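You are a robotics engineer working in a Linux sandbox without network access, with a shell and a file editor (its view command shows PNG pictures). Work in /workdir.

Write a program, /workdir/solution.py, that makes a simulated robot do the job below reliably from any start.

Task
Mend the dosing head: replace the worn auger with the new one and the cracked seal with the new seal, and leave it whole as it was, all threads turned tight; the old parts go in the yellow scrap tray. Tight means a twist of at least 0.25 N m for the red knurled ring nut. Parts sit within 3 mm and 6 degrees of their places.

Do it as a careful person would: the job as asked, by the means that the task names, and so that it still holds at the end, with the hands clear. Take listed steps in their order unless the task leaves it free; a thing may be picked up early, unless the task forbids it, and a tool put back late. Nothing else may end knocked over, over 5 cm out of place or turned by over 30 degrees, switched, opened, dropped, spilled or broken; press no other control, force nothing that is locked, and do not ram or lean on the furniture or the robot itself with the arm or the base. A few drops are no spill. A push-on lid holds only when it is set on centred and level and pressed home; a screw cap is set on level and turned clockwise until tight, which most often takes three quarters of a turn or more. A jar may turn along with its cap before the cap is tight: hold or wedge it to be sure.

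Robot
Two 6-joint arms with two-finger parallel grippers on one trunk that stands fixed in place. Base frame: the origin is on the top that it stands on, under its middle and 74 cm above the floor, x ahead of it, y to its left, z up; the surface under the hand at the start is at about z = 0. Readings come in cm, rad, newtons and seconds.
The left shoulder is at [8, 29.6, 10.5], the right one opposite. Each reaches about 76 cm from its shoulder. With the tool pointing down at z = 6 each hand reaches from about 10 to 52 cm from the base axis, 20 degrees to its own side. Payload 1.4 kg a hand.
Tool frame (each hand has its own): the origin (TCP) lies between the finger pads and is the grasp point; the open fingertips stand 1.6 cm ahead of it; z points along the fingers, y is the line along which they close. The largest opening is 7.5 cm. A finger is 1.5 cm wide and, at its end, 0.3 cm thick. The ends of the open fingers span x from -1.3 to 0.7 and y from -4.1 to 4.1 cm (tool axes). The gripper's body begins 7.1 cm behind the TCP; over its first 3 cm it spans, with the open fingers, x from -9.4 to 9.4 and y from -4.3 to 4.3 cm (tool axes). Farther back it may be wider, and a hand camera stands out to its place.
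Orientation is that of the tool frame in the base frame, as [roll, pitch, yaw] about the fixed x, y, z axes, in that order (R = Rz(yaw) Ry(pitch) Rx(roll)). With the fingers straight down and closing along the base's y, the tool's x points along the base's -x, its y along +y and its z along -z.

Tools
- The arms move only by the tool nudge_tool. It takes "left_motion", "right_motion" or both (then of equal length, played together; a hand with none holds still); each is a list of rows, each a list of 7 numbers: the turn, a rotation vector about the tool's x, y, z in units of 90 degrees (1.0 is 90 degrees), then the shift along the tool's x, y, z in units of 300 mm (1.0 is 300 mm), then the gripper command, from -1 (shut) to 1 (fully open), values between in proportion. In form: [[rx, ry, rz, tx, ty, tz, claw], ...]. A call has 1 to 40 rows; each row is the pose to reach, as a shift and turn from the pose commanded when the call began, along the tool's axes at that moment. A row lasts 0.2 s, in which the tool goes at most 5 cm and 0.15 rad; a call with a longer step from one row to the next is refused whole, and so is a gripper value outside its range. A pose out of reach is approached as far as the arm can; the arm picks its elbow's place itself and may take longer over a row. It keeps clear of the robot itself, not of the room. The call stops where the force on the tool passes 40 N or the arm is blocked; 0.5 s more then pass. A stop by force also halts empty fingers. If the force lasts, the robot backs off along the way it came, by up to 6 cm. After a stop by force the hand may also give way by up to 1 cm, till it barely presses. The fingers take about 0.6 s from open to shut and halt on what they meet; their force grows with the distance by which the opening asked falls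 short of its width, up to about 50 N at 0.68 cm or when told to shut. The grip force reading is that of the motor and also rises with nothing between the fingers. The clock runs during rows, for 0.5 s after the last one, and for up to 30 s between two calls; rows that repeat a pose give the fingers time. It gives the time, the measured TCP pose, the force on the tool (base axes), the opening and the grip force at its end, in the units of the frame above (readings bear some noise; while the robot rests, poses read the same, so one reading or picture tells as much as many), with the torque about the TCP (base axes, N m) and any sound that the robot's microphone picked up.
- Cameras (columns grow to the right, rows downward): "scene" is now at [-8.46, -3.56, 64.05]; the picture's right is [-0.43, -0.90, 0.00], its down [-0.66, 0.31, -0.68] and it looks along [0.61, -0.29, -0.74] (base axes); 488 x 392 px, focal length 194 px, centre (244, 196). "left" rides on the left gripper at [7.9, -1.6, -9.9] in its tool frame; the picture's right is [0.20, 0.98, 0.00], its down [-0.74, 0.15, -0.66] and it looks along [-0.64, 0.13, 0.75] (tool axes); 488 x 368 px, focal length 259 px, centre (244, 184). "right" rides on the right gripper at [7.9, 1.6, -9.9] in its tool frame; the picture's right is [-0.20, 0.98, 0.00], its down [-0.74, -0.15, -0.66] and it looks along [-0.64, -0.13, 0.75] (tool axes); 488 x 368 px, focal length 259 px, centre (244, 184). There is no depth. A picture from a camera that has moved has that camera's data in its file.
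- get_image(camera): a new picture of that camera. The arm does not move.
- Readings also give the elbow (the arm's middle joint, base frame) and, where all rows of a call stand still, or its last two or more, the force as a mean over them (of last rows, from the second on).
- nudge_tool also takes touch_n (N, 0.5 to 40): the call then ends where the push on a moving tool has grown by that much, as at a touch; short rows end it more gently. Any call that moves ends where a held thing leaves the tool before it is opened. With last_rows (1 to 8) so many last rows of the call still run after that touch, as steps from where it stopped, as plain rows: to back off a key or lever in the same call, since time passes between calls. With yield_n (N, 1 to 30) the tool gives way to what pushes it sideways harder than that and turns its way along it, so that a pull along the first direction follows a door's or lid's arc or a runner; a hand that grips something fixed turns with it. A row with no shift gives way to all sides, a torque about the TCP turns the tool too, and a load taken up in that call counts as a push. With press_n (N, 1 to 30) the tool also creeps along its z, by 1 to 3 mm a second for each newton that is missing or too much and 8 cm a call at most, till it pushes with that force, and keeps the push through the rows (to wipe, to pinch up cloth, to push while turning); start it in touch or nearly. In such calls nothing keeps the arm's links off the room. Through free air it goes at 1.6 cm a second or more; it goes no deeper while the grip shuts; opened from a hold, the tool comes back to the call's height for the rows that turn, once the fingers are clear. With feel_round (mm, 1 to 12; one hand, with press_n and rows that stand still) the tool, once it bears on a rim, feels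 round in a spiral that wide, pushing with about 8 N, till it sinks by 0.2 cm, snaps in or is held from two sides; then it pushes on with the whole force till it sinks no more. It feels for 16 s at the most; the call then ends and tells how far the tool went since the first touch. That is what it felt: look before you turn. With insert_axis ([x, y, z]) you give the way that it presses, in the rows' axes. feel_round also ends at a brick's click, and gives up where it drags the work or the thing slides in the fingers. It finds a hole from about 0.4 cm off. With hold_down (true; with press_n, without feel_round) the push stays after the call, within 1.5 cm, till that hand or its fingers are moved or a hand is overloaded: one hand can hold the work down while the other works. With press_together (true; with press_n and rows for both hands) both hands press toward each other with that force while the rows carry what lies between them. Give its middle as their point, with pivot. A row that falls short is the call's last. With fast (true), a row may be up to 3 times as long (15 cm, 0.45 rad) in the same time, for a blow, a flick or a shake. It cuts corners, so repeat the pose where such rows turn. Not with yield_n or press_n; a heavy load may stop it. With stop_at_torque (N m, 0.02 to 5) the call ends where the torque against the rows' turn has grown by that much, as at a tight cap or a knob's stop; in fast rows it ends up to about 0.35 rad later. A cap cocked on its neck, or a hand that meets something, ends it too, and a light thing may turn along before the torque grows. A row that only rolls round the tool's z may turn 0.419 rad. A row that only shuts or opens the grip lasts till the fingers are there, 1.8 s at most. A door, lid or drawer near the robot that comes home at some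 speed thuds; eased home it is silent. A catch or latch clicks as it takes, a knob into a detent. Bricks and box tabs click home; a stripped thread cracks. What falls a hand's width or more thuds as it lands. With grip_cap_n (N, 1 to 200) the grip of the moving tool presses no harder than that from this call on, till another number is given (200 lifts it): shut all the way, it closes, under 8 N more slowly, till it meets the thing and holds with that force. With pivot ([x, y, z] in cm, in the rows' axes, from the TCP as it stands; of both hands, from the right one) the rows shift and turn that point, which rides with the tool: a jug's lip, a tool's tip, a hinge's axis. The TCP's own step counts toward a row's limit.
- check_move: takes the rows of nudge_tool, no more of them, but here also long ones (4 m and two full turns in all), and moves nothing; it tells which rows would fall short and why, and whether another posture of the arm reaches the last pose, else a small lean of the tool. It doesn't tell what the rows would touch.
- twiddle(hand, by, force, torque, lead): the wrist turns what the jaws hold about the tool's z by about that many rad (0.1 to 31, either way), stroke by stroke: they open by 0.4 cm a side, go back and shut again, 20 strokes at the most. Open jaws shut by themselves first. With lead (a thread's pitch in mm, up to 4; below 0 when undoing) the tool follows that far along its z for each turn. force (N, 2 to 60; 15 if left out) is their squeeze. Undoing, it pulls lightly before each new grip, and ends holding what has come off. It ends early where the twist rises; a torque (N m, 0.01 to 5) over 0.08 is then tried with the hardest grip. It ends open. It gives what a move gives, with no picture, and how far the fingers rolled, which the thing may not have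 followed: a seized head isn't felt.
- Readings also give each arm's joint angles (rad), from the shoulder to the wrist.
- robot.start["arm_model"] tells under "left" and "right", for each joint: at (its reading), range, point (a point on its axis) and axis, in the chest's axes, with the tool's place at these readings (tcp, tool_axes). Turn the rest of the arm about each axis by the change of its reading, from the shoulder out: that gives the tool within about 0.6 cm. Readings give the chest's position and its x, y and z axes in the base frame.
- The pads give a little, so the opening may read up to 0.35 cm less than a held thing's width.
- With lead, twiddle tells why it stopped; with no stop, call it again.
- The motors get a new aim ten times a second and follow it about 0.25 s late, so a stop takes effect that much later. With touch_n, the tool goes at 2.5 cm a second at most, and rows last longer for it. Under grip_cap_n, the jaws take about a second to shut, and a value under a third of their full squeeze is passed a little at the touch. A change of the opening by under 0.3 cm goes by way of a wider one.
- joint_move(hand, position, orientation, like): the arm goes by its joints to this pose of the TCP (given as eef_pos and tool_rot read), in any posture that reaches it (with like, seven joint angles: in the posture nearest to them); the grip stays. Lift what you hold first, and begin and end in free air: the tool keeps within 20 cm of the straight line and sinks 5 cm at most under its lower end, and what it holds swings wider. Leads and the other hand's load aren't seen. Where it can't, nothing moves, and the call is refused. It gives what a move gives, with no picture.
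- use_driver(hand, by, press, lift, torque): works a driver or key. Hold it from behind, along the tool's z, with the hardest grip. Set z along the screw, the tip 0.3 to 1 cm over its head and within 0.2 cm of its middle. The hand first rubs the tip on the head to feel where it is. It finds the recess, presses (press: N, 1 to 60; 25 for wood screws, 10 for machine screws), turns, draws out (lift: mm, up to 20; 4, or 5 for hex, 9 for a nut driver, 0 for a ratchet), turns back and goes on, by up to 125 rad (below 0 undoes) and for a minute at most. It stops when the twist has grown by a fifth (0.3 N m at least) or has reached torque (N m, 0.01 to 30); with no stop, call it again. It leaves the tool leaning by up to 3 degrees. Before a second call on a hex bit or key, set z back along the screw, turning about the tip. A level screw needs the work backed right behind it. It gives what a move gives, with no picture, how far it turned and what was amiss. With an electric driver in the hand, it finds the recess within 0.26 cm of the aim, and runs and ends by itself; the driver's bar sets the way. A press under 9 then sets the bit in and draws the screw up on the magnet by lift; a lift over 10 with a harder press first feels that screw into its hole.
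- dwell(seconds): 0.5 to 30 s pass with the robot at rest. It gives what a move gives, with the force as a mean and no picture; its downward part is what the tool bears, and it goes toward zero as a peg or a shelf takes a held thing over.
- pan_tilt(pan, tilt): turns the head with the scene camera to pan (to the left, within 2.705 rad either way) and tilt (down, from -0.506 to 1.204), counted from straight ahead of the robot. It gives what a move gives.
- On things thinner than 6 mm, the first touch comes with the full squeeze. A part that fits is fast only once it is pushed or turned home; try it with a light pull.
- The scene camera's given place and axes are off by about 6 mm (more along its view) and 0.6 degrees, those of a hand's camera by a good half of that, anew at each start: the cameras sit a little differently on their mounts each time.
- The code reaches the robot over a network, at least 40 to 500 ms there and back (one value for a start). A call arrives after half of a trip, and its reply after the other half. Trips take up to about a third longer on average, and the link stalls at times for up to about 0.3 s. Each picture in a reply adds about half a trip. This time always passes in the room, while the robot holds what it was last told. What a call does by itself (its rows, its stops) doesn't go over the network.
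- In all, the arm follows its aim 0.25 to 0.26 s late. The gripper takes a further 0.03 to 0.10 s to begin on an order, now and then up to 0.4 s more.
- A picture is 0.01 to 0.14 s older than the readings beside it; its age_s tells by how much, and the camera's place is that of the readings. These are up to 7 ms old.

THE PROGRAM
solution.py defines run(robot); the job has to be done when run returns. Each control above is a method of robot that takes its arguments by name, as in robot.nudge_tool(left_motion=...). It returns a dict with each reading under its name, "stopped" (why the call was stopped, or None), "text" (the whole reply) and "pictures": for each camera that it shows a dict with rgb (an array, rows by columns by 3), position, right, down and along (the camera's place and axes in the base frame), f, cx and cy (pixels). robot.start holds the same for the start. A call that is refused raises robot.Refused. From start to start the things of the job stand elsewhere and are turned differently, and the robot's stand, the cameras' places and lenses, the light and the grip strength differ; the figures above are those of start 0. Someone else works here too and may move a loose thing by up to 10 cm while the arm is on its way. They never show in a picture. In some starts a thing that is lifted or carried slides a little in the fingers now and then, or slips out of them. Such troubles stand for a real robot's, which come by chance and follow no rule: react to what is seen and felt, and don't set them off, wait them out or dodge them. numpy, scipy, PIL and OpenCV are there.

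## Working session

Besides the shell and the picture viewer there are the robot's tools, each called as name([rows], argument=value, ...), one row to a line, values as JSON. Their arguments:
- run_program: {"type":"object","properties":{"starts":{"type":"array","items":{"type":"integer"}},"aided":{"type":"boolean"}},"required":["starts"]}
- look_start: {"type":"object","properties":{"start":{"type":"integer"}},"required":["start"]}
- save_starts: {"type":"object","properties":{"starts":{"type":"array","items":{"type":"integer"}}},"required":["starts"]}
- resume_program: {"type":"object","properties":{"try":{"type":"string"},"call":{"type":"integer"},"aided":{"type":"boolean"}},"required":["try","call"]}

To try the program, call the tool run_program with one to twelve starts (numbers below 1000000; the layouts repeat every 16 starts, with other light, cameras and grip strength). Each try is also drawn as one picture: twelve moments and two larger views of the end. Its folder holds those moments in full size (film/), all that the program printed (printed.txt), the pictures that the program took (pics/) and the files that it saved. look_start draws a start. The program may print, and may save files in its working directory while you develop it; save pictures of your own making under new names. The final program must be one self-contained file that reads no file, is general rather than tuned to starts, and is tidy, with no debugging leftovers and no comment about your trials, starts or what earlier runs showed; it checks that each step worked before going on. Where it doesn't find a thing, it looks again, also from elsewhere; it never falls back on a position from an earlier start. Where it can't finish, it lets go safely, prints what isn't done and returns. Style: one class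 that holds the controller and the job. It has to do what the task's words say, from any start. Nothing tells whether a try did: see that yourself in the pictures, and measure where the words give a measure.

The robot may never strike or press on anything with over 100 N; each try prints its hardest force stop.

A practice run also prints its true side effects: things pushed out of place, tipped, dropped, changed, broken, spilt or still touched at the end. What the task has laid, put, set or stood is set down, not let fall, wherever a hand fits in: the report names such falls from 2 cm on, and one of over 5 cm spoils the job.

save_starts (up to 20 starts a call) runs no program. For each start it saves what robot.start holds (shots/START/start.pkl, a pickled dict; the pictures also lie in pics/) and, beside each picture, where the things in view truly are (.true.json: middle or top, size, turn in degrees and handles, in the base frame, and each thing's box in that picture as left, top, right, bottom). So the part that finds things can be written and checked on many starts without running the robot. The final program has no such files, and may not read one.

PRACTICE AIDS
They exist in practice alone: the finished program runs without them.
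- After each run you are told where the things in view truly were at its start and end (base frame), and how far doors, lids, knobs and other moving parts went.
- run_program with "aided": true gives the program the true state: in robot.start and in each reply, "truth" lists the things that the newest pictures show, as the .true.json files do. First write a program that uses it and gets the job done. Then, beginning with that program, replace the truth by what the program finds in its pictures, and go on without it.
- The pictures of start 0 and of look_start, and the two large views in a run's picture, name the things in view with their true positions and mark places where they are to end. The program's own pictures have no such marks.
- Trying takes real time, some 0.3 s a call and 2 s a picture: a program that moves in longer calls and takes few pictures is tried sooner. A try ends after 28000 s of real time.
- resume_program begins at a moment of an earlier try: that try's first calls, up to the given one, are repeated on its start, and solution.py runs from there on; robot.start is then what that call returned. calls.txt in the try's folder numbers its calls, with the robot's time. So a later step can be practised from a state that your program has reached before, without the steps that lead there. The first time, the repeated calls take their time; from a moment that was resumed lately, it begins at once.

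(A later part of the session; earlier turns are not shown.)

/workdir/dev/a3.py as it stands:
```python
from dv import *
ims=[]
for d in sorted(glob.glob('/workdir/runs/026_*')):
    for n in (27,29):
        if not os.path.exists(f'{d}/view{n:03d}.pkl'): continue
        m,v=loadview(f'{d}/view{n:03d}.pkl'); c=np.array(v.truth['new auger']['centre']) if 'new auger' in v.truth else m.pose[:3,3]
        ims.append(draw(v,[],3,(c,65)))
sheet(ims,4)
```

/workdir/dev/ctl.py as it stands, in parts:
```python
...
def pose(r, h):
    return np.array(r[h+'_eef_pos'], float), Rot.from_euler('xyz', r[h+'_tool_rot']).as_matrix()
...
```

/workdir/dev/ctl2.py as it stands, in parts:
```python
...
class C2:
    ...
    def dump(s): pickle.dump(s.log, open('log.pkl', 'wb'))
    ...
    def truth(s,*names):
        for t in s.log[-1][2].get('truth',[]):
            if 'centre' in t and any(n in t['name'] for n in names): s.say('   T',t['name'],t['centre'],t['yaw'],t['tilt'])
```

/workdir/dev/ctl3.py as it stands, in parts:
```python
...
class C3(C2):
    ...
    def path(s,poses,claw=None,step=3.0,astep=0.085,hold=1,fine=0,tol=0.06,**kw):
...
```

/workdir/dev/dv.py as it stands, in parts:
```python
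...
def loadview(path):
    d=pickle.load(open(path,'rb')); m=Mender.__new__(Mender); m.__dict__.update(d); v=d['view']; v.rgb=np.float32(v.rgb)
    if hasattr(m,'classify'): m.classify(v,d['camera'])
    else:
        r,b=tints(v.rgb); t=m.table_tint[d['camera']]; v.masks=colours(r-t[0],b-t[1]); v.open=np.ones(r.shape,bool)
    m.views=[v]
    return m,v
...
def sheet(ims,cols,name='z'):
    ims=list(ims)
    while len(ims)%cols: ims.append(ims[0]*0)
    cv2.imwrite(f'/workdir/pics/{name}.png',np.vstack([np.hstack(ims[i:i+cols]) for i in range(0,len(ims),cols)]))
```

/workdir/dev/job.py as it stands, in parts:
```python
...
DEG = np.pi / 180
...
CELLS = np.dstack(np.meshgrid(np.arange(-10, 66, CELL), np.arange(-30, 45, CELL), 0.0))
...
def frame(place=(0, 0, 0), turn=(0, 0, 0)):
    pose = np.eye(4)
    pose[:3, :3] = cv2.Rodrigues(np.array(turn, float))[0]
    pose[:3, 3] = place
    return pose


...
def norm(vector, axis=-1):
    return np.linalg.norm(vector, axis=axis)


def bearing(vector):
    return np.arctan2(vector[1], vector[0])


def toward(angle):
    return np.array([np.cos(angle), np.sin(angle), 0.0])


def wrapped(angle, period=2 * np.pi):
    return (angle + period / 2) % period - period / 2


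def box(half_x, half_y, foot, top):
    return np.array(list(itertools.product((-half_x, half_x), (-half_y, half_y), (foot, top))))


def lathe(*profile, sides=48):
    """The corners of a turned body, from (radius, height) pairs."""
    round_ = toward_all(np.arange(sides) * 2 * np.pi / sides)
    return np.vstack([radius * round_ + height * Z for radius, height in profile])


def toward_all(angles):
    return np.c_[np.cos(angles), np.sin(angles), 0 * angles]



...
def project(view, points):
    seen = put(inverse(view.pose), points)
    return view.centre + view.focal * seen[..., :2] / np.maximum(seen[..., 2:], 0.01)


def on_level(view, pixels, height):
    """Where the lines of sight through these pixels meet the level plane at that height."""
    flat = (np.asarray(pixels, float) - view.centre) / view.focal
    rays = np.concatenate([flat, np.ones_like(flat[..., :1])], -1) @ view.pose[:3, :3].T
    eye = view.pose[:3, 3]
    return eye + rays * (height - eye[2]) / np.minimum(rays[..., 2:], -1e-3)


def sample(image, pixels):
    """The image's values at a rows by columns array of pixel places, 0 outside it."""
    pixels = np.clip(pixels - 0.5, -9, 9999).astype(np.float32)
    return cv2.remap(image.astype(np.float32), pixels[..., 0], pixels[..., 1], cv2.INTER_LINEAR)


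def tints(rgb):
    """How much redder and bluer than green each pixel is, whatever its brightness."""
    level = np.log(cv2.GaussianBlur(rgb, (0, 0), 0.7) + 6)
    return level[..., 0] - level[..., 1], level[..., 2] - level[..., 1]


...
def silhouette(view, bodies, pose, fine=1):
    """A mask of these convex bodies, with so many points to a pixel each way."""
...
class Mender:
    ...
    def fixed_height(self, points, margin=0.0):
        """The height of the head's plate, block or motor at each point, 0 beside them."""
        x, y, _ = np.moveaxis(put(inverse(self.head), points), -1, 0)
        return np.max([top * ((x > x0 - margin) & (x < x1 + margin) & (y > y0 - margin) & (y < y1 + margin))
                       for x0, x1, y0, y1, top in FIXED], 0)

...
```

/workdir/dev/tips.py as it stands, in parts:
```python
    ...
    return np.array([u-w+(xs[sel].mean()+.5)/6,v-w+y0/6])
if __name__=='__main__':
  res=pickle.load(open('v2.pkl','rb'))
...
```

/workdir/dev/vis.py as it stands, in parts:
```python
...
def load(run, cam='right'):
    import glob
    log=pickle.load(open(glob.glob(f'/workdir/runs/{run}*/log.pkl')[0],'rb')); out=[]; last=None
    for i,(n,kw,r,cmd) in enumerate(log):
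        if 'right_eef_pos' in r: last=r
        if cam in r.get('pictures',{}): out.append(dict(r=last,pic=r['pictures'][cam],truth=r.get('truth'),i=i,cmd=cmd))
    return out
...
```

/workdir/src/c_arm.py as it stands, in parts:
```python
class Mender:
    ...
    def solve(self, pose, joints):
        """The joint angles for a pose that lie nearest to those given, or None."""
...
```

run_program(starts=[17,24,25,26,27,28,29,30,31], aided=true)

```text
start 17: the program ran to its end; ended at 92 s after 44 calls; force stops 0; side effects: none; picture: runs/027_start17/film.png
truly, at the start (base frame, cm): new seal middle [53.7, -20.7, 0.4], turned 38.0 degrees; dosing tube middle [33.6, -20.2, 10.4], turned -45.0 degrees; new auger middle [39.4, -30.9, 1.0], turned -164.0 degrees; red knurled ring nut middle [33.6, -20.2, 6.1], turned -45.0 degrees; worn auger middle [33.6, -20.2, 9.5], turned -45.0 degrees; yellow scrap tray top [18.7, -4.6, 0.4], turned -45.0 degrees; nail brush middle [38.9, 29.0, 1.7], turned -53.0 degrees; auger holder middle [49.5, -28.3, 1.3], turned -45.0 degrees; torch middle [26.2, 38.9, 2.2], turned -31.0 degrees; leaflet middle [59.4, -4.1, 13.3], turned -41.0 degrees; yellow scrap tray middle [18.7, -4.6, 1.8], turned -45.0 degrees
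truly, at the end (base frame, cm): new seal middle [53.7, -20.7, 0.4], turned 38.0 degrees; dosing tube middle [33.6, -20.2, 10.4], turned -45.0 degrees; new auger middle [39.4, -30.9, 1.0], turned -164.0 degrees; red knurled ring nut middle [33.6, -20.2, 6.1], turned -45.0 degrees; yellow scrap tray top [18.7, -4.6, 0.4], turned -45.0 degrees; nail brush middle [38.9, 29.0, 1.7], turned -53.0 degrees; auger holder middle [49.5, -28.3, 1.3], turned -45.0 degrees; torch middle [26.2, 38.9, 2.2], turned -31.0 degrees; leaflet middle [59.4, -4.1, 13.3], turned -41.0 degrees; yellow scrap tray middle [18.7, -4.6, 1.8], turned -45.0 degrees

start 24: the program ran to its end; ended at 86 s after 44 calls; force stops 0; side effects: none; picture: runs/027_start24/film.png
truly, at the start (base frame, cm): new seal middle [34.2, -43.5, 0.4], turned 163.0 degrees; dosing tube middle [33.6, -20.2, 10.4], turned -45.0 degrees; new auger middle [57.5, -32.3, 1.0], turned -91.0 degrees; red knurled ring nut middle [33.6, -20.2, 6.1], turned -45.0 degrees; yellow scrap tray top [18.7, -4.6, 0.4], turned -45.0 degrees; nail brush middle [38.9, 29.0, 1.7], turned -53.0 degrees; auger holder middle [49.5, -28.3, 1.3], turned -45.0 degrees; torch middle [26.2, 38.9, 2.2], turned -31.0 degrees; leaflet middle [54.9, -5.4, 13.3], turned -45.0 degrees; yellow scrap tray middle [18.7, -4.6, 1.8], turned -45.0 degrees
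truly, at the end (base frame, cm): new seal middle [34.2, -43.5, 0.4], turned 163.0 degrees; dosing tube middle [33.6, -20.2, 10.4], turned -45.0 degrees; new auger middle [57.5, -32.3, 1.0], turned -91.0 degrees; red knurled ring nut middle [33.6, -20.2, 6.1], turned -45.0 degrees; yellow scrap tray top [18.7, -4.6, 0.4], turned -45.0 degrees; nail brush middle [38.9, 29.0, 1.7], turned -53.0 degrees; auger holder middle [49.5, -28.3, 1.3], turned -45.0 degrees; torch middle [26.2, 38.9, 2.2], turned -31.0 degrees; leaflet middle [54.9, -5.4, 13.3], turned -45.0 degrees; yellow scrap tray middle [18.7, -4.6, 1.8], turned -45.0 degrees

start 25: the program ran to its end; ended at 92 s after 44 calls; force stops 0; side effects: none; picture: runs/027_start25/film.png
truly, at the start (base frame, cm): new seal middle [56.3, -35.6, 0.4], turned 76.0 degrees; dosing tube middle [33.6, -20.2, 10.4], turned -45.0 degrees; new auger middle [47.1, -17.4, 1.0], turned 147.0 degrees; red knurled ring nut middle [33.6, -20.2, 6.1], turned -45.0 degrees; yellow scrap tray top [18.7, -4.6, 0.4], turned -45.0 degrees; nail brush middle [38.9, 29.0, 1.7], turned -53.0 degrees; auger holder middle [49.5, -28.3, 1.3], turned -45.0 degrees; torch middle [26.2, 38.9, 2.2], turned -31.0 degrees; leaflet middle [61.1, -5.1, 13.3], turned -49.0 degrees; yellow scrap tray middle [18.7, -4.6, 1.8], turned -45.0 degrees
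truly, at the end (base frame, cm): new seal middle [56.3, -35.6, 0.4], turned 76.0 degrees; dosing tube middle [33.6, -20.2, 10.4], turned -45.0 degrees; new auger middle [47.1, -17.4, 1.0], turned 147.0 degrees; red knurled ring nut middle [33.6, -20.2, 6.1], turned -45.0 degrees; yellow scrap tray top [18.7, -4.6, 0.4], turned -45.0 degrees; nail brush middle [38.9, 29.0, 1.7], turned -53.0 degrees; auger holder middle [49.5, -28.3, 1.3], turned -45.0 degrees; torch middle [26.2, 38.9, 2.2], turned -31.0 degrees; leaflet middle [61.1, -5.1, 13.3], turned -49.0 degrees; yellow scrap tray middle [18.7, -4.6, 1.8], turned -45.0 degrees

start 26: the program ran to its end; ended at 102 s after 44 calls; force stops 0; side effects: none; picture: runs/027_start26/film.png
truly, at the start (base frame, cm): new seal middle [49.5, -18.1, 0.4], turned 31.0 degrees; dosing tube middle [33.6, -20.2, 10.4], turned -45.0 degrees; new auger middle [53.5, -38.2, 1.0], turned -53.0 degrees; red knurled ring nut middle [33.6, -20.2, 6.1], turned -45.0 degrees; yellow scrap tray top [18.7, -4.6, 0.4], turned -45.0 degrees; nail brush middle [38.9, 29.0, 1.7], turned -53.0 degrees; auger holder middle [49.7, -35.5, 1.3], turned -53.0 degrees; torch middle [26.2, 38.9, 2.2], turned -31.0 degrees; leaflet middle [59.5, -3.2, 13.3], turned -37.0 degrees; yellow scrap tray middle [18.7, -4.6, 1.8], turned -45.0 degrees
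truly, at the end (base frame, cm): new seal middle [49.5, -18.1, 0.4], turned 31.0 degrees; dosing tube middle [33.6, -20.2, 10.4], turned -45.0 degrees; new auger middle [53.5, -38.2, 1.0], turned -53.0 degrees; red knurled ring nut middle [33.6, -20.2, 6.1], turned -45.0 degrees; yellow scrap tray top [18.7, -4.6, 0.4], turned -45.0 degrees; nail brush middle [38.9, 29.0, 1.7], turned -53.0 degrees; auger holder middle [49.7, -35.5, 1.3], turned -53.0 degrees; torch middle [26.2, 38.9, 2.2], turned -31.0 degrees; leaflet middle [59.5, -3.2, 13.3], turned -37.0 degrees; yellow scrap tray middle [18.7, -4.6, 1.8], turned -45.0 degrees

start 27: the program ran to its end; ended at 98 s after 44 calls; force stops 0; side effects: none; picture: runs/027_start27/film.png
truly, at the start (base frame, cm): new seal middle [46.7, -17.3, 0.4], turned -174.0 degrees; dosing tube middle [33.6, -20.2, 10.4], turned -45.0 degrees; new auger middle [54.6, -37.5, 1.0], turned -75.0 degrees; red knurled ring nut middle [33.6, -20.2, 6.1], turned -45.0 degrees; yellow scrap tray top [18.7, -4.6, 0.4], turned -45.0 degrees; nail brush middle [38.9, 29.0, 1.7], turned -53.0 degrees; auger holder middle [45.8, -38.1, 1.3], turned -37.0 degrees; torch middle [26.2, 38.9, 2.2], turned -31.0 degrees; leaflet middle [61.6, -4.6, 13.3], turned -40.0 degrees; yellow scrap tray middle [18.7, -4.6, 1.8], turned -45.0 degrees
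truly, at the end (base frame, cm): new seal middle [46.7, -17.3, 0.4], turned -174.0 degrees; dosing tube middle [33.6, -20.2, 10.4], turned -45.0 degrees; new auger middle [54.6, -37.5, 1.0], turned -75.0 degrees; red knurled ring nut middle [33.6, -20.2, 6.1], turned -45.0 degrees; yellow scrap tray top [18.7, -4.6, 0.4], turned -45.0 degrees; nail brush middle [38.9, 29.0, 1.7], turned -53.0 degrees; auger holder middle [45.8, -38.1, 1.3], turned -37.0 degrees; torch middle [26.2, 38.9, 2.2], turned -31.0 degrees; yellow scrap tray middle [18.7, -4.6, 1.8], turned -45.0 degrees; leaflet middle [61.6, -4.6, 13.3], turned -40.0 degrees

start 28: the program ran to its end; ended at 90 s after 44 calls; force stops 0; side effects: none; picture: runs/027_start28/film.png
truly, at the start (base frame, cm): new seal middle [48.1, -41.9, 0.4], turned 60.0 degrees; dosing tube middle [33.6, -20.2, 10.4], turned -45.0 degrees; new auger middle [31.5, -26.0, 1.8], turned -145.0 degrees; red knurled ring nut middle [33.6, -20.2, 6.1], turned -45.0 degrees; yellow scrap tray top [18.7, -4.6, 0.4], turned -45.0 degrees; nail brush middle [38.9, 29.0, 1.7], turned -53.0 degrees; auger holder middle [49.5, -28.3, 1.3], turned -45.0 degrees; torch middle [26.2, 38.9, 2.2], turned -31.0 degrees; leaflet middle [60.9, -6.5, 13.3], turned -49.0 degrees; yellow scrap tray middle [18.7, -4.6, 1.8], turned -45.0 degrees
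truly, at the end (base frame, cm): new seal middle [48.1, -41.9, 0.4], turned 60.0 degrees; dosing tube middle [33.6, -20.2, 10.4], turned -45.0 degrees; new auger middle [31.5, -26.0, 1.8], turned -145.0 degrees; red knurled ring nut middle [33.6, -20.2, 6.1], turned -45.0 degrees; yellow scrap tray top [18.7, -4.6, 0.4], turned -45.0 degrees; nail brush middle [38.9, 29.0, 1.7], turned -53.0 degrees; auger holder middle [49.5, -28.3, 1.3], turned -45.0 degrees; torch middle [26.2, 38.9, 2.2], turned -31.0 degrees; yellow scrap tray middle [18.7, -4.6, 1.8], turned -45.0 degrees; leaflet middle [60.9, -6.5, 13.3], turned -49.0 degrees

start 29: the program ran to its end; ended at 87 s after 43 calls; force stops 0; side effects: none; picture: runs/027_start29/film.png
truly, at the start (base frame, cm): new seal middle [32.2, -37.9, 0.4], turned 27.0 degrees; dosing tube middle [33.6, -20.2, 10.4], turned -45.0 degrees; new auger middle [44.8, -37.2, 1.0], turned 135.0 degrees; red knurled ring nut middle [33.6, -20.2, 6.1], turned -45.0 degrees; yellow scrap tray top [18.7, -4.6, 0.4], turned -45.0 degrees; nail brush middle [38.9, 29.0, 1.7], turned -53.0 degrees; auger holder middle [49.5, -28.3, 1.3], turned -45.0 degrees; torch middle [26.2, 38.9, 2.2], turned -31.0 degrees; leaflet middle [55.1, -5.7, 13.3], turned -30.0 degrees; yellow scrap tray middle [18.7, -4.6, 1.8], turned -45.0 degrees
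truly, at the end (base frame, cm): new seal middle [32.2, -37.9, 0.4], turned 27.0 degrees; dosing tube middle [33.6, -20.2, 10.4], turned -45.0 degrees; new auger middle [44.8, -37.2, 1.0], turned 135.0 degrees; red knurled ring nut middle [33.6, -20.2, 6.1], turned -45.0 degrees; yellow scrap tray top [18.7, -4.6, 0.4], turned -45.0 degrees; nail brush middle [38.9, 29.0, 1.7], turned -53.0 degrees; auger holder middle [49.5, -28.3, 1.3], turned -45.0 degrees; torch middle [26.2, 38.9, 2.2], turned -31.0 degrees; leaflet middle [55.1, -5.7, 13.3], turned -30.0 degrees; yellow scrap tray middle [18.7, -4.6, 1.8], turned -45.0 degrees

start 30: the program ran to its end; ended at 87 s after 44 calls; force stops 0; side effects: none; picture: runs/027_start30/film.png
truly, at the start (base frame, cm): new seal middle [29.9, -41.8, 0.4], turned 156.0 degrees; dosing tube middle [33.6, -20.2, 10.4], turned -45.0 degrees; new auger middle [57.6, -32.9, 1.0], turned 92.0 degrees; red knurled ring nut middle [33.6, -20.2, 6.1], turned -45.0 degrees; yellow scrap tray top [18.7, -4.6, 0.4], turned -45.0 degrees; nail brush middle [38.9, 29.0, 1.7], turned -53.0 degrees; auger holder middle [49.5, -28.3, 1.3], turned -45.0 degrees; torch middle [26.2, 38.9, 2.2], turned -31.0 degrees; leaflet middle [52.6, -0.8, 13.3], turned -40.0 degrees; yellow scrap tray middle [18.7, -4.6, 1.8], turned -45.0 degrees
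truly, at the end (base frame, cm): new seal middle [29.9, -41.8, 0.4], turned 156.0 degrees; dosing tube middle [33.6, -20.2, 10.4], turned -45.0 degrees; new auger middle [57.6, -32.9, 1.0], turned 92.0 degrees; red knurled ring nut middle [33.6, -20.2, 6.1], turned -45.0 degrees; yellow scrap tray top [18.7, -4.6, 0.4], turned -45.0 degrees; nail brush middle [38.9, 29.0, 1.7], turned -53.0 degrees; auger holder middle [49.5, -28.3, 1.3], turned -45.0 degrees; torch middle [26.2, 38.9, 2.2], turned -31.0 degrees; leaflet middle [52.6, -0.8, 13.3], turned -40.0 degrees; yellow scrap tray middle [18.7, -4.6, 1.8], turned -45.0 degrees

start 31: the program ran to its end; ended at 87 s after 44 calls; force stops 0; side effects: none; picture: runs/027_start31/film.png
truly, at the start (base frame, cm): new seal middle [54.3, -40.6, 0.4], turned 24.0 degrees; dosing tube middle [33.6, -20.2, 10.4], turned -45.0 degrees; new auger middle [40.2, -33.7, 1.0], turned -174.0 degrees; red knurled ring nut middle [33.6, -20.2, 6.1], turned -45.0 degrees; yellow scrap tray top [18.7, -4.6, 0.4], turned -45.0 degrees; nail brush middle [38.9, 29.0, 1.7], turned -53.0 degrees; auger holder middle [49.5, -28.3, 1.3], turned -45.0 degrees; torch middle [26.2, 38.9, 2.2], turned -31.0 degrees; leaflet middle [59.9, -8.7, 13.3], turned -50.0 degrees; yellow scrap tray middle [18.7, -4.6, 1.8], turned -45.0 degrees
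truly, at the end (base frame, cm): new seal middle [54.3, -40.6, 0.4], turned 24.0 degrees; dosing tube middle [33.6, -20.2, 10.4], turned -45.0 degrees; new auger middle [40.2, -33.7, 1.0], turned -174.0 degrees; red knurled ring nut middle [33.6, -20.2, 6.1], turned -45.0 degrees; yellow scrap tray top [18.7, -4.6, 0.4], turned -45.0 degrees; nail brush middle [38.9, 29.0, 1.7], turned -53.0 degrees; auger holder middle [49.5, -28.3, 1.3], turned -45.0 degrees; torch middle [26.2, 38.9, 2.2], turned -31.0 degrees; yellow scrap tray middle [18.7, -4.6, 1.8], turned -45.0 degrees; leaflet middle [59.9, -8.7, 13.3], turned -50.0 degrees
```

```bash
cd /workdir; for d in runs/027_start{17,24,26}; do echo $d; tail -15 $d/dev.txt | cut -d' ' -f3- | cut -c1-130; done; grep -h -e search -e cannot -e Error runs/027*/dev.txt; cd dev; sed -i 's/026_\*/027_*/; s/for n in (27,29)/for n in (27,)/; s/sheet(ims,4)/sheet(ims,5)/; s/3,(c,65)/2,(c,75)/' a3.py; python a3.py
```

```text
runs/027_start17
goal 60 (0.03, 0.03, 0.015, 0)
   0 [-0.   -4.71 -3.66 -0.11  0.54 -0.79] [-13.7   14.06   3.42  -8.86   2.39  -3.73]
   1 [-1.95  6.26  3.47 -0.03 -0.57  0.73] [ 22.72 -25.86   1.79  14.33   7.6    6.67]
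   2 [ 2.54 -1.54  0.15  0.4  -0.04  0.4 ] [-14.82  15.59  -6.78  -7.48 -22.4   -4.86]
   3 [ 1.07 -0.72  1.04 -0.2   0.02 -0.66] [ 8.44  5.66 -5.65 -0.47 19.13  7.02]
goal 60 (0.025, 0.025, 0.018, 0.012, 0.006, 0)
   0 [-1.33 -0.33  1.37 -0.22 -0.14 -0.08] [-0.67 -9.07  0.07  5.56  2.19 -2.33]
   1 [ 0.77  0.68 -0.54  0.15  0.16  0.24] [ 0.69  5.64 -2.25 -0.02 -4.01 -0.17]
   2 [ 0.52  0.65 -1.5   0.42 -0.18 -0.28] [ 2.3   1.3   6.31 -8.7   2.2  10.46]
   3 [ 0.46 -1.54 -0.11 -0.37  0.38  0.19] [ -4.75   7.98  -5.79   2.59  -2.95 -10.96]
goal 0 (0.03, 0.03, 0.015, 0)
   0 [ 1.18  0.09  0.89 -0.14 -0.4   0.23] [ 1.96 -3.05 -1.   -3.34  0.53 -2.13]
   1 [-2.01  2.62 -1.32  0.12  0.23 -0.17] [ 5.19 -5.08 12.45 -2.89 -1.    8.09]
   2 [ 0.87 -4.65  1.9   0.02  0.51 -0.34] [-12.49  15.1  -25.1   18.65   2.    -6.56]
   3 [ 0.17  1.26 -2.46  0.07 -0.58  0.63] [  3.31  -8.13  18.39 -19.66  -3.88  -7.76]
runs/027_start24
goal 60 (0.03, 0.03, 0.015, 0)
   0 [ 2.99 -0.15 -2.91  0.08  0.24 -0.45] [  9.05  19.38   1.6  -16.4   14.47   8.79]
   1 [-3.85 -0.74  1.68 -0.   -0.32  0.55] [-18.65 -22.49   4.62  12.57 -25.23 -12.77]
   2 [ 0.5   0.17  1.49 -0.19  0.07 -0.17] [ 6.4   2.09 -6.81  4.99  9.83  1.64]
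   3 [-1.02  1.68 -0.01 -0.11 -0.07  0.03] [ 8.89 -8.56  4.14  2.72  7.99  2.88]
goal 60 (0.025, 0.025, 0.018, 0.012, 0.006, 0)
   0 [-1.35 -1.86 -0.95  0.19  0.29  0.03] [-14.56   0.59  -0.74   6.03 -13.99  -6.06]
   1 [ 2.67  4.01  0.23 -0.11  0.03 -0.3 ] [32.1   8.28 -3.72 -4.32 33.31 16.94]
   2 [-2.21 -2.97  1.13  0.05 -0.64  0.4 ] [-28.66 -14.96   8.17  -3.49 -32.86 -14.26]
   3 [ 0.47  0.36 -1.75 -0.45  0.43 -0.19] [12.05  6.39  0.99 -2.14 18.07 -0.55]
goal 0 (0.03, 0.03, 0.015, 0)
   0 [ 2.68 -0.72  0.47 -0.1  -0.16  0.16] [  0.85   7.43 -11.78   1.26   0.98  -2.  ]
   1 [-3.46  1.16 -1.76  0.29  0.16 -0.18] [-1.83 -9.16 19.19 -6.02 -4.13  1.33]
   2 [ 0.02  0.51  2.52 -0.54 -0.26  0.16] [ 5.81 -7.86 -1.38  2.46  7.95  2.98]
   3 [ 1.13  0.56 -1.71  0.46  0.35 -0.35] [-1.42 11.94 -6.77  2.94 -6.26  4.73]
runs/027_start26
goal 60 (0.03, 0.03, 0.015, 0)
   0 [-0.34  0.36 -3.52  0.13  0.69 -0.28] [5.67 8.23 2.19 1.85 9.55 4.66]
   1 [ 0.31 -0.23  1.76 -0.38 -0.59  0.58] [ -5.68  -7.5    4.22  -8.43 -11.99 -11.02]
   2 [ 0.34 -0.61  3.24  0.38 -0.46 -0.29] [-5.48 -2.8  -7.49  4.31 -4.66  7.2 ]
   3 [-0.74  1.15 -2.22 -0.22  0.57  0.02] [ 9.72  2.14  1.66  4.96 11.17 -0.72]
goal 60 (0.025, 0.025, 0.018, 0.012, 0.006, 0)
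   0 [ 0.57 -0.63  0.06 -0.05 -0.1  -0.2 ] [ 0.04  2.2   0.44 -4.57  3.23  1.42]
   1 [-1.22  0.39  0.17  0.07  0.03  0.53] [ -7.21  -5.9    0.63   6.16 -14.8   -7.27]
   2 [ 1.24  0.54  0.35  0.04 -0.   -0.78] [14.46  5.57 -3.38 -1.92 24.12 14.64]
   3 [-1.31 -0.02 -0.92 -0.18  0.24  0.56] [ -6.27  -3.64   2.35   4.69 -11.79 -11.59]
goal 0 (0.03, 0.03, 0.015, 0)
   0 [ 1.25  0.08  0.39 -0.04 -0.26  0.16] [ 1.3   0.1  -2.49 -2.12 -0.55 -1.54]
   1 [-1.94  0.29 -0.4  -0.02  0.16 -0.12] [-0.41 -4.75  7.99 -0.62  1.09  1.76]
   2 [ 1.17 -0.61 -0.68  0.2   0.09  0.05] [-2.21  7.38 -6.15  1.12 -2.93 -3.04]
   3 [-1.18  0.79  1.6  -0.13  0.02 -0.24] [ 1.98 -6.06  1.14  4.67  2.31  6.15]
24 48s search 26 -35 the arm was stopped on its way: None
```

View /workdir/pics/z.png

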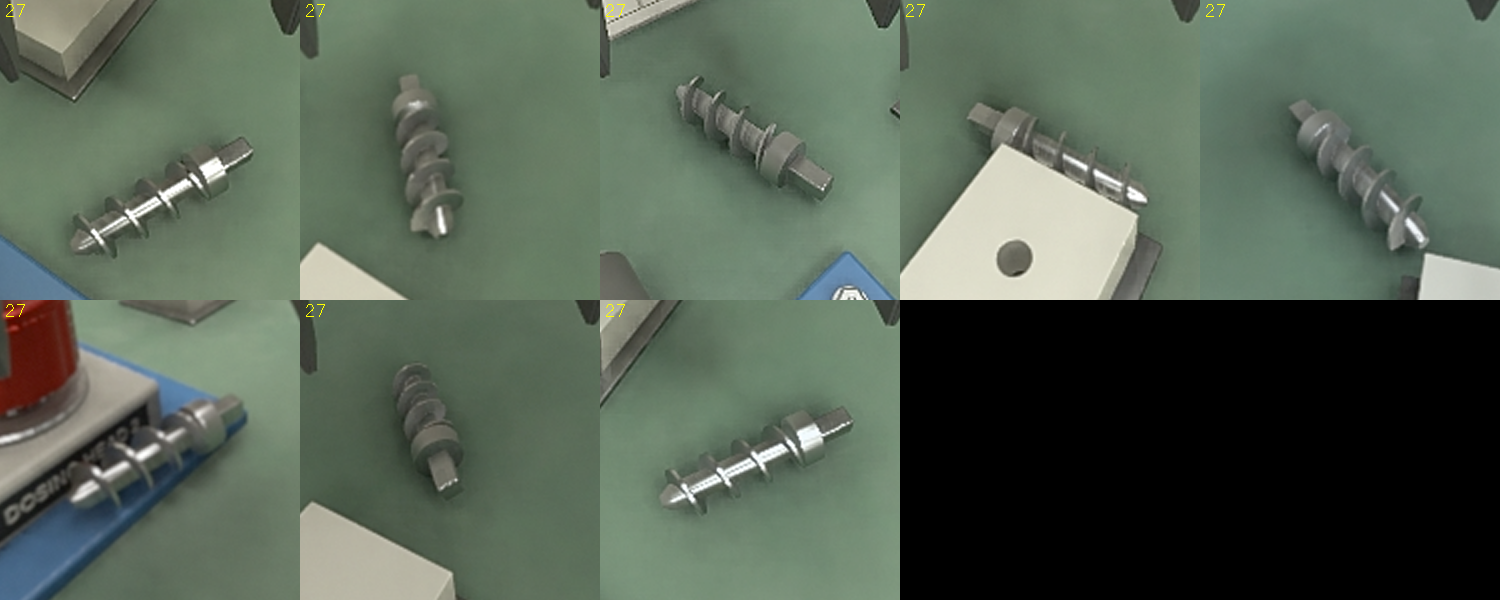

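```bash
cd /workdir/dev; cat > a4.py <<'E'
from dv import *
import time
def model(p):
    half,dl,c1,cone,core,tip0,h0,h1,pitch,ph,R,Rc,th,sgn=p
    B=[box(half,half,0,dl),lathe((Rc,dl),(Rc,c1),(core,c1+cone),sides=20),lathe((core,c1),(core,tip0),(0.12,7.6),sides=12)]
    zs=np.linspace(h0,h1,49); a=ph+sgn*(zs-h0)/pitch*2*np.pi
    e=[np.vstack([r*toward(t)+(z+d)*Z for r in (0.3,R) for d in(-th,th)]) for z,t in zip(zs,a)]
    return B+[np.vstack(e[i:i+2]) for i in range(48)]
def lying(c,h,roll): return frame(c,h*Z)@frame(turn=Y*np.pi/2)@frame(-3.8*Z,roll*Z)
def soft(m,v):
    r,b=tints(v.rgb); t=m.table_tint['right']; return np.clip((r-t[0]-0.03)/0.14,0,1)
def crop(v,c,h=70):
    u=(project(v,c)-h).astype(int); u=np.clip(u,0,[488-2*h,368-2*h]); s=np.s_[u[1]:u[1]+2*h,u[0]:u[0]+2*h]
    return SimpleNamespace(pose=v.pose,focal=v.focal,centre=v.centre-u,rgb=v.rgb[s]),s
def render(w,B,pose,sig=0.9):
    k=silhouette(w,B,pose,4); k=cv2.resize(np.float32(k),None,fx=.25,fy=.25,interpolation=cv2.INTER_AREA); return cv2.GaussianBlur(k,(0,0),sig)
if __name__=='__main__':
  data=[]
  for d in sorted(glob.glob('/workdir/runs/02[67]_*')):
    if d[-2:] in('26','28','16'): continue
    for n in (27,29):
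        if not os.path.exists(f'{d}/view{n:03d}.pkl'): continue
        m,v=loadview(f'{d}/view{n:03d}.pkl')
        if 'new auger' not in v.truth: continue
        c=np.array(v.truth['new auger']['centre']); w,s=crop(v,c); S=soft(m,v)[s]
        data.append((w,S,c,d[-2:]+'_%d'%n))
  pickle.dump(data,open('a4.pkl','wb'))
  sheet([cv2.resize(np.uint8(255*S),None,fx=1.5,fy=1.5)[...,None].repeat(3,2) for w,S,c,n in data],7)
E
python a4.py
```

```text
(no output)
```

View /workdir/pics/z.png

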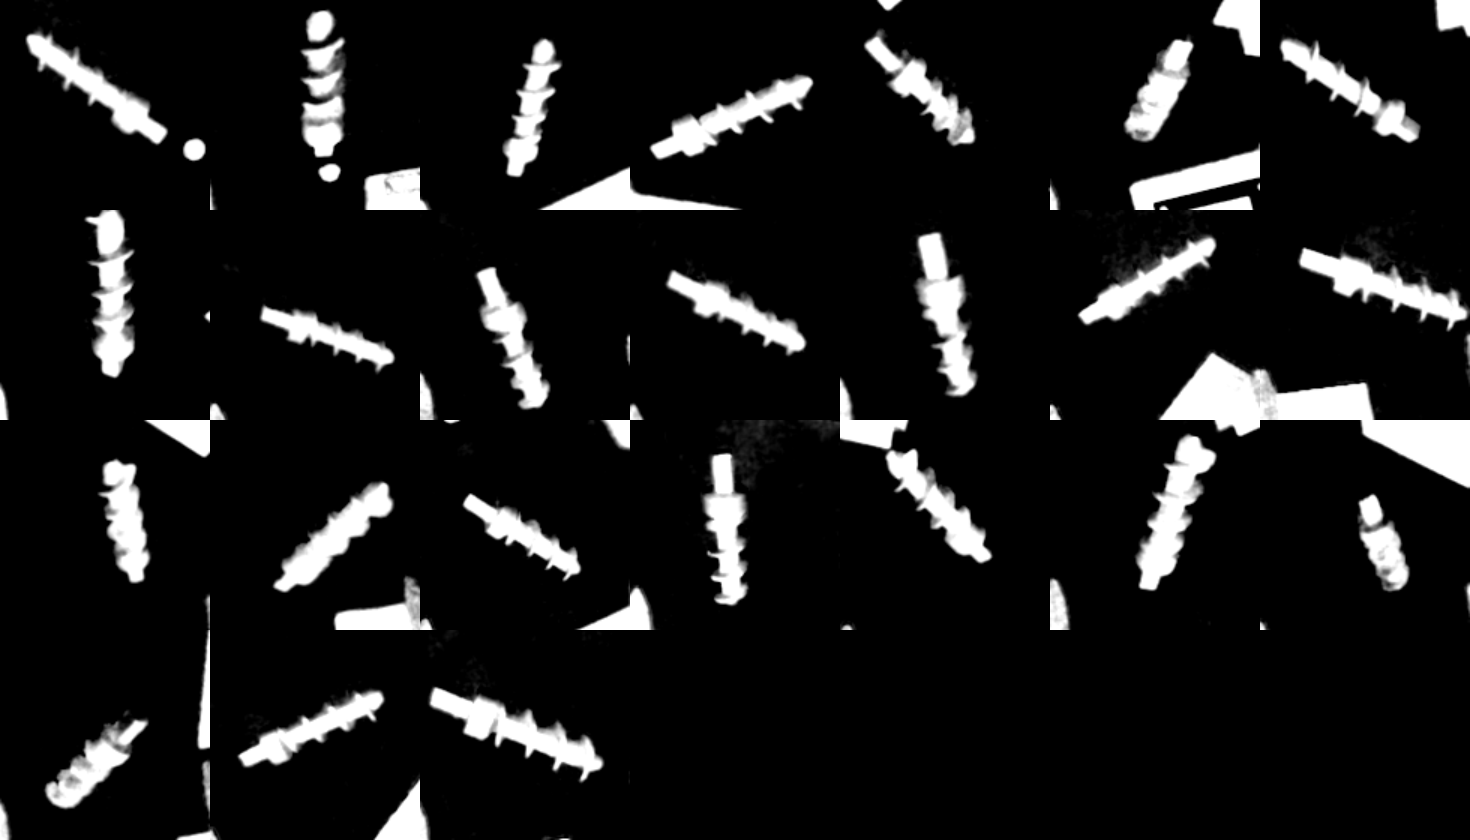

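```bash
cd /workdir/dev; cat > a5.py <<'E'
from a4 import *
data=pickle.load(open('a4.pkl','rb'))
p0=np.array([.35,1.6,2.4,.3,.5,6.9,2.6,7.0,1.15,0,.95,.95,.04,1])
def gn(f,x,h,it=6):
    for _ in range(it):
        r=f(x); J=np.array([(f(x+h*e)-f(x-h*e))/2 for e in np.eye(len(x))]).T
        x=x-h*np.clip(np.linalg.solve(J.T@J+0.05*np.eye(len(x)),J.T@r),-6,6)
    return x,(f(x)**2).sum()
def res(w,S,B,x,sig=.9): return (render(w,B,lying(x[:3],x[3],x[4]),sig)-S).ravel()
def first(w,S,c):
    n,l=cv2.connectedComponents(np.uint8(cv2.dilate(S,np.ones((5,5)))>.5)); ys,xs=np.nonzero(l); p=project(w,c); k=np.argmin((xs-p[0])**2+(ys-p[1])**2); S=S*(l==l[ys[k],xs[k]])
    ys,xs=np.nonzero(S>.5); P=on_level(w,np.c_[xs,ys]+.5,.95); h=bearing(np.linalg.eigh(np.cov(P[:,:2].T))[1][:,1]); a=P@toward(h); c=P.mean(0); c=c+toward(h)*((a.max()+a.min())/2-c@toward(h))
    return S,c,h
if __name__=='__main__':
  out=[]
  for w,S,c,n in data:
    S,c,h=first(w,S,c); row=[]
    for sg in (1,-1):
      B=model(np.r_[p0[:-1],sg])
      for d in (0,np.pi):
        rolls=np.arange(0,360,45)*DEG; best=sorted(rolls,key=lambda r:(res(w,S,B,np.r_[c,h+d,r],1.5)**2).sum())[0]
        x,e=gn(lambda y:res(w,S,B,np.r_[y[:2],.95,y[2:]]),np.r_[c[:2],h+d,best],np.array([.04,.04,.015,.15]),4); row.append((e,sg,x))
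    print(n,[round(r[0]) for r in row],min(row,key=lambda r:r[0])[2]*[1,1,57,57],flush=True); out.append((w,S,n,row))
  pickle.dump(out,open('a5.pkl','wb'))
E
time python a5.py
```

```text
18_27 [240, 392, 248, 367] [  29.63  -31.73 -141.04    1.89]
18_29 [845, 837, 862, 843] [ 30.95 -30.76  37.69 256.98]
19_27 [219, 295, 238, 307] [ 48.87 -15.93 174.03  95.73]
19_29 [290, 416, 299, 462] [ 48.94 -15.68 175.16  52.47]
20_27 [394, 281, 431, 288] [ 58.9  -32.33  24.03 148.76]
20_29 [157, 112, 149, 111] [ 59.08 -31.93  20.89 225.99]
21_27 [338, 440, 327, 437] [  53.19  -37.09 -147.27   78.21]
21_29 [547, 552, 555, 525] [ 53.43 -36.77  33.61 130.92]
22_27 [224, 145, 233, 138] [ 43.8  -41.07  41.36 147.8 ]
22_29 [380, 221, 406, 234] [ 44.18 -41.04  39.37  -5.27]
23_27 [268, 134, 273, 137] [ 40.01 -42.36  30.09 -10.69]
23_29 [441, 281, 446, 288] [ 40.36 -42.34  28.87 294.47]
17_27 [180, 275, 200, 304] [ 37.57 -31.1  105.7   -1.27]
17_29 [305, 462, 305, 434] [ 37.75 -30.92 106.07 325.39]
24_27 [106, 166, 141, 170] [ 58.03 -31.32 179.28  57.41]
24_29 [203, 253, 227, 278] [  58.12  -31.19 -178.07   16.13]
25_27 [177, 276, 199, 295] [ 47.95 -17.14  59.67 323.31]
25_29 [223, 365, 257, 383] [ 47.89 -16.95  57.69 339.27]
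27_27 [1006, 955, 1043, 990] [ 53.02 -37.57  12.53 250.1 ]
27_29 [280, 404, 356, 433] [  54.24  -37.05 -163.01   41.4 ]
30_27 [152, 122, 160, 123] [ 59.96 -32.27   2.96 125.82]
30_29 [217, 146, 223, 159] [ 60.08 -32.05   0.12  35.05]
31_27 [201, 295, 209, 318] [ 39.87 -34.01  97.34  -8.64]
31_29 [289, 495, 316, 482] [ 40.18 -33.92  97.97 324.26]
real	0m23.610s
user	0m23.310s
sys	0m0.376s
```

```bash
cd /workdir/dev; cat > a6.py <<'E'
from a5 import *
out=[o for o in pickle.load(open('a5.pkl','rb')) if o[2] not in('18_29','21_29','27_27','18_27','17_29','20_29','30_27')]
xs=[min([r for r in row if r[1]==1],key=lambda r:r[0])[2] for w,S,n,row in out]; xs=[np.r_[x[:2],.95,x[2:]] for x in xs]
p=p0.copy(); hp=np.array([.02,.04,.04,.1,.02,.08,.08,.08,.01,.15,.03,.03,.015]); H=np.array([.04,.04,.08,.015,.15])
def total(p):
    B=model(np.r_[p,1]); return np.concatenate([res(w,S,B,x) for (w,S,n,_),x in zip(out,xs)])
p=p[:-1]
for it in range(4):
    # the square's own phase is searched, poses follow the helix
    best=None
    for d in np.arange(0,90,15)*DEG:
        q=p.copy(); q[9]+=d; B=model(np.r_[q,1]); e=sum((res(w,S,B,x-[0,0,0,0,d])**2).sum() for (w,S,n,_),x in zip(out,xs))
        print(round(e),end=' ')
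        if best is None or e<best[0]: best=e,d
    p[9]+=best[1]; xs=[x-[0,0,0,0,best[1]] for x in xs]
    p,e=gn(total,p,hp,2); print(round(e),p.round(3).tolist(),flush=True)
    B=model(np.r_[p,1])
    for i,(w,S,n,_) in enumerate(out):
        c=[gn(lambda y:res(w,S,B,y),xs[i]+[0,0,0,0,d],H,3) for d in ((0,2.1,4.2) if it<2 else (0,))]; xs[i]=min(c,key=lambda r:r[1])[0]
ims=[]
for (w,S,n,_),x in zip(out,xs):
    print(n,x*[1,1,1,57.3,57.3]); im=cv2.resize(np.uint8(255*(w.rgb[...,::-1]/255)**.7),None,fx=4,fy=4,interpolation=cv2.INTER_CUBIC); k=silhouette(w,B,lying(x[:3],x[3],x[4]),4)
    cv2.drawContours(im,cv2.findContours(k,cv2.RETR_LIST,1)[0],-1,(0,255,255),1); u,v=np.clip(project(w,x[:3])*4,200,360).astype(int); ims.append(im[v-200:v+200,u-200:u+200])
sheet(ims[:12],4); pickle.dump((p,xs),open('a6.pkl','wb'))
E
time python a6.py
```

```text
3713 3828 3967 3976 3910 3782 2284 [0.345, 1.584, 2.386, 0.216, 0.471, 7.299, 2.557, 7.048, 1.217, 0.552, 0.863, 0.849, -0.01]
2042 2119 2248 2344 2280 2162 1849 [0.335, 1.606, 2.357, 0.269, 0.466, 7.292, 2.482, 7.117, 1.269, 0.788, 0.851, 0.824, -0.014]
1816 1910 1983 2049 2060 1935 1757 [0.331, 1.626, 2.33, 0.335, 0.462, 7.289, 2.44, 7.153, 1.294, 0.9, 0.845, 0.821, -0.013]
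1758 1845 1909 1969 1980 1875 1723 [0.328, 1.638, 2.314, 0.377, 0.462, 7.275, 2.436, 7.157, 1.31, 1.061, 0.841, 0.823, -0.008]
19_27 [ 48.57 -15.97   1.43 175.07  98.8 ]
19_29 [ 48.69 -16.06   1.53 175.82  63.36]
20_27 [ 59.13 -32.39   0.62  24.36 430.77]
21_27 [  53.04  -37.08    1.27 -147.85  228.57]
22_27 [ 43.73 -41.05   1.24  39.9  -17.37]
22_29 [ 44.11 -41.07   1.11  39.36  -0.52]
23_27 [ 39.85 -42.26   1.41  30.07  -8.98]
23_29 [ 40.28 -42.36   1.18  29.21 328.  ]
17_27 [ 37.55 -31.1    1.05 106.09   5.09]
24_27 [ 57.55 -31.26   1.6  179.85  65.3 ]
24_29 [  57.6   -31.72    1.7  -178.79   31.6 ]
25_27 [ 48.03 -17.14   0.8   59.96 326.74]
25_29 [ 47.83 -17.03   1.08  57.81 340.72]
27_29 [  53.89  -37.32    1.66 -163.95   48.09]
30_29 [ 59.93 -32.11   1.06   0.29 401.48]
31_27 [ 39.82 -34.02   1.11  97.57  -0.21]
31_29 [ 40.09 -34.01   1.19  98.3  328.6 ]
real	0m45.885s
user	0m46.346s
sys	0m0.374s
```

View /workdir/pics/z.png

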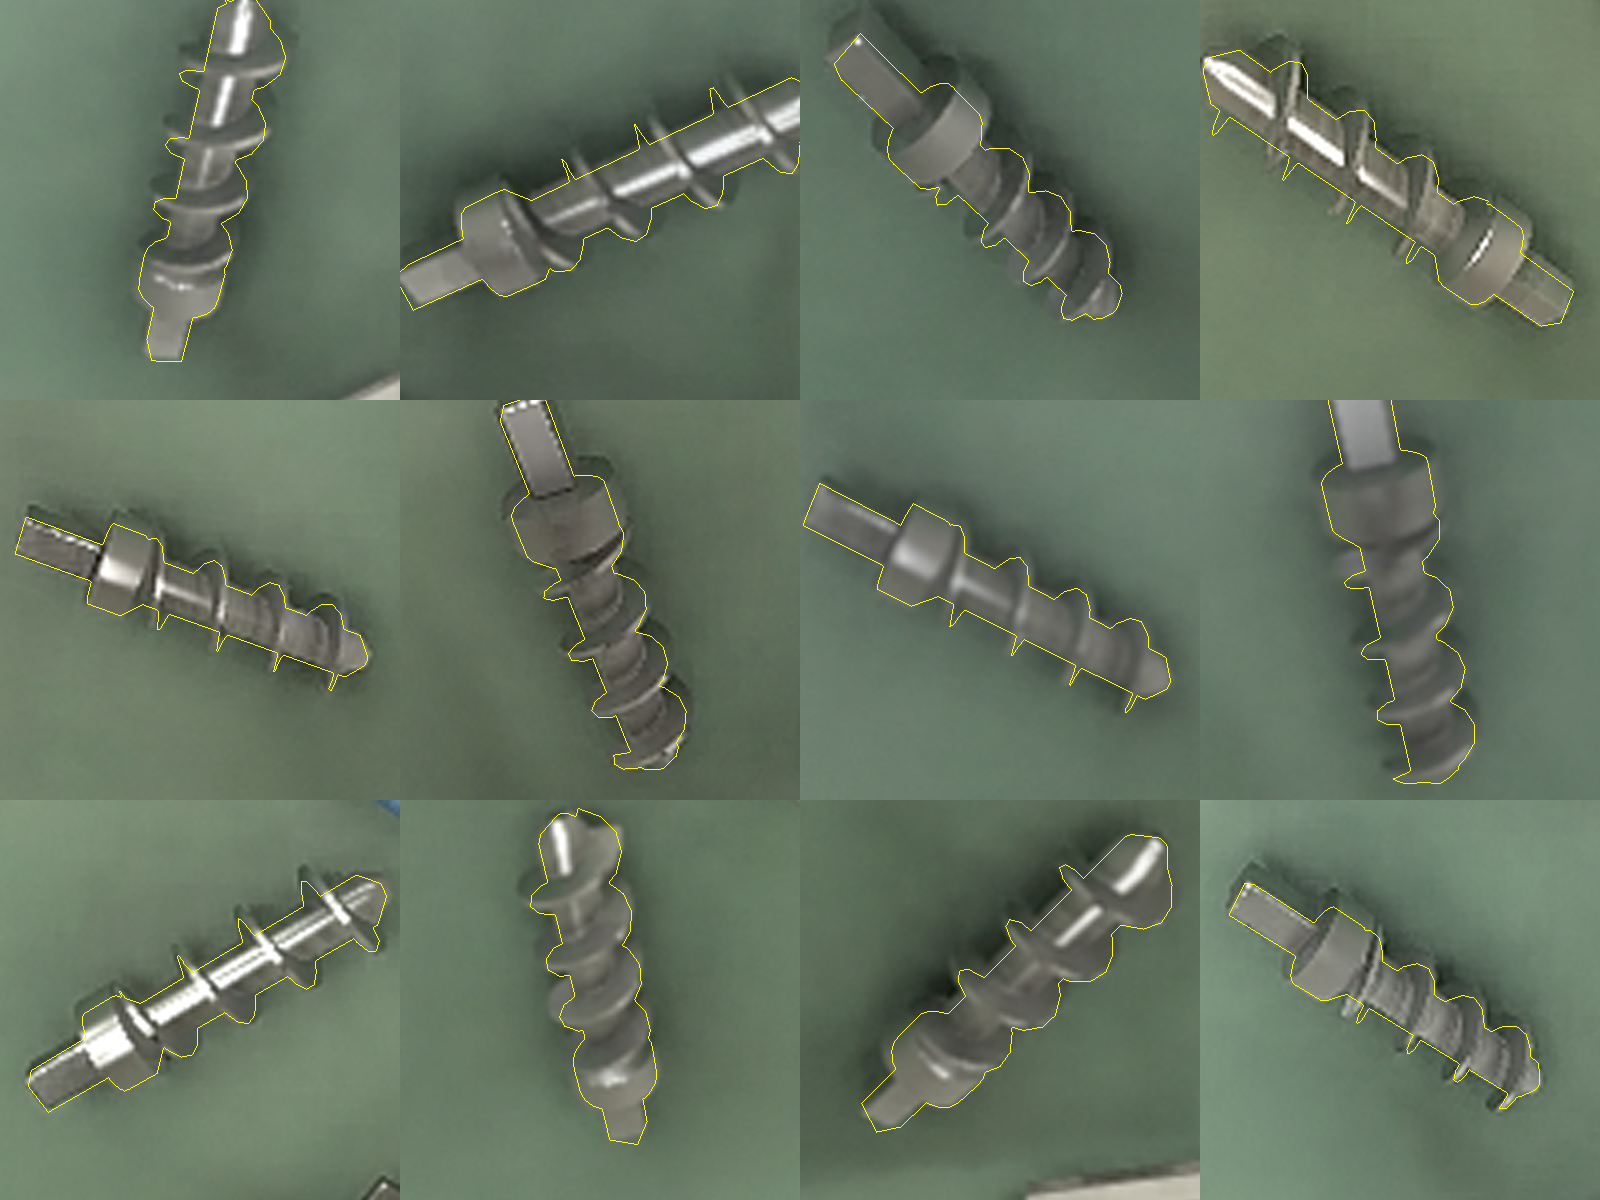

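```bash
cd /workdir/dev; cat > a7.py <<'E'
from dv import *
import time
def lattice(*ranges): return np.array(list(itertools.product(*ranges)),float)
BODY=np.vstack([lattice(np.linspace(0.1,7.4,20),(-.22,.22)),lattice((1.8,2.0,2.2),(-.6,.6))])
RIM=np.vstack([lattice((0,.3,.6,.9),(-.65,.65)),lattice(np.linspace(1.5,7.2,9),(-1.2,1.2)),lattice((-.2,7.85),(-.25,0,.25))])
FL=lattice((-.7,0,.7),np.arange(2.9,6.65,1.25/4))[:,::-1]
def prep(m,v):
    r,b=tints(v.rgb); t=m.table_tint['right']; r=r-t[0]; b=b-t[1]
    v.steel=np.clip((r-0.03)/0.14,0,1)*(r<.5)*(b>-.17)*(b<.45)*v.open
    v.ground=np.clip((0.17-r)/0.14,0,1)*v.open
    v.light=np.log(cv2.GaussianBlur(v.rgb.mean(2),(0,0),.8)+6)
def parts(v,mid,ax):
    across=np.cross(ax,mid-v.pose[:3,3]); across/=norm(across)[:,None]
    at=lambda im,P: sample(im,project(v,mid[:,None]+ax[:,None]*(P[:,:1]-3.8)+across[:,None]*P[:,1:]))
    a=at(v.steel,BODY).mean(1); b=at(v.ground,RIM).mean(1)
    L=at(v.light,FL).reshape(len(mid),3,3,4); L=L-L.mean(3,keepdims=True)
    c=np.sqrt(np.maximum(0,(L[:,:,0]*L[:,:,1]+L[:,:,1]*L[:,:,2]+L[:,:,0]*L[:,:,2]).mean((1,2))/3))
    return a,b,c
def score(v,mid,ax):
    a,b,c=parts(v,mid,ax); return a*a*b
def cands(m,v,n=4):
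    P=(CELLS+m.base)[::2,::2]; P=P+Z*(0.95+np.minimum(m.fixed_height(P),0.8))[...,None]
    k=(sample(v.steel,project(v,P))>.5)&(m.fixed_height(P)<1)&(sample(cv2.blur(v.ground,(41,41)),project(v,P))>.15); P=P[k]
    if not len(P): return []
    H=np.arange(0,360,10)*DEG; S=np.array([score(v,P,np.tile(toward(h),(len(P),1))) for h in H]); out=[]
    for _ in range(n):
        i,j=np.unravel_index(S.argmax(),S.shape)
        if S[i,j]<.15: break
        best=[]
        for h in (H[i],H[i]+np.pi):
            p=P[j]
            for step in (.3,.15,.07,.03):
                g=lattice(*[range(-2,3)]*3)*step; mid=p+g*[1,1,0]; hs=h+g[:,2]/3; s=score(v,mid,toward_all(hs)); q=s.argmax(); p,h=mid[q],hs[q]
            best.append((s[q],p,h))
        best.sort(key=lambda b:-b[0]); out.append((*best[0],best[1][0],[float(x[0]) for x in parts(v,best[0][1][None],toward(best[0][2])[None])])); S[:,norm(P-P[j])<4]=0
    return out
if __name__=='__main__':
  for d in sorted(glob.glob('/workdir/runs/02[67]_*')):
    if d.endswith('026_start17'): continue
    fs=sorted(glob.glob(d+'/view*.pkl')); T=[];F=[]; t0=time.time()
    c=np.array([x for f in fs for x in [pickle.load(open(f,'rb'))['view'].truth.get('new auger')] if x][0]['centre'])
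    for f in fs[5:]:
        m,v=loadview(f); prep(m,v)
        for s,p,h,s2,abc in cands(m,v):
            (T if norm((p-c)[:2])<3.5 else F).append((s,'%d:%.2f/%.2f c%.2f'%(v.n,s,s2,abc[2]),p,h))
    print(d[-2:],'T',*[t[1]+' h%.0f'%np.degrees(wrapped(t[3])) for t in T[-4:]],'| F',*[t[1]+'(%.0f,%.0f)'%tuple(t[2][:2]) for t in sorted(F,key=lambda t:-t[0])[:2]],flush=True)
E
time python a7.py
```

```text
Traceback (most recent call last):
  File "/workdir/dev/a7.py", line 44, in <module>
    for s,p,h,s2,abc in cands(m,v):
                        ~~~~~^^^^^
  File "/workdir/dev/a7.py", line 25, in cands
    H=np.arange(0,360,10)*DEG; S=np.array([score(v,P,np.tile(toward(h),(len(P),1))) for h in H]); out=[]
                                           ~~~~~^^^^^^^^^^^^^^^^^^^^^^^^^^^^^^^^^^^
  File "/workdir/dev/a7.py", line 20, in score
    a,b,c=parts(v,mid,ax); return a*a*b
          ~~~~~^^^^^^^^^^
  File "/workdir/dev/a7.py", line 16, in parts
    L=at(v.light,FL).reshape(len(mid),3,3,4); L=L-L.mean(3,keepdims=True)
ValueError: cannot reshape array of size 51909 into shape (1331,3,3,4)

real	0m1.046s
user	0m1.035s
sys	0m0.162s
```

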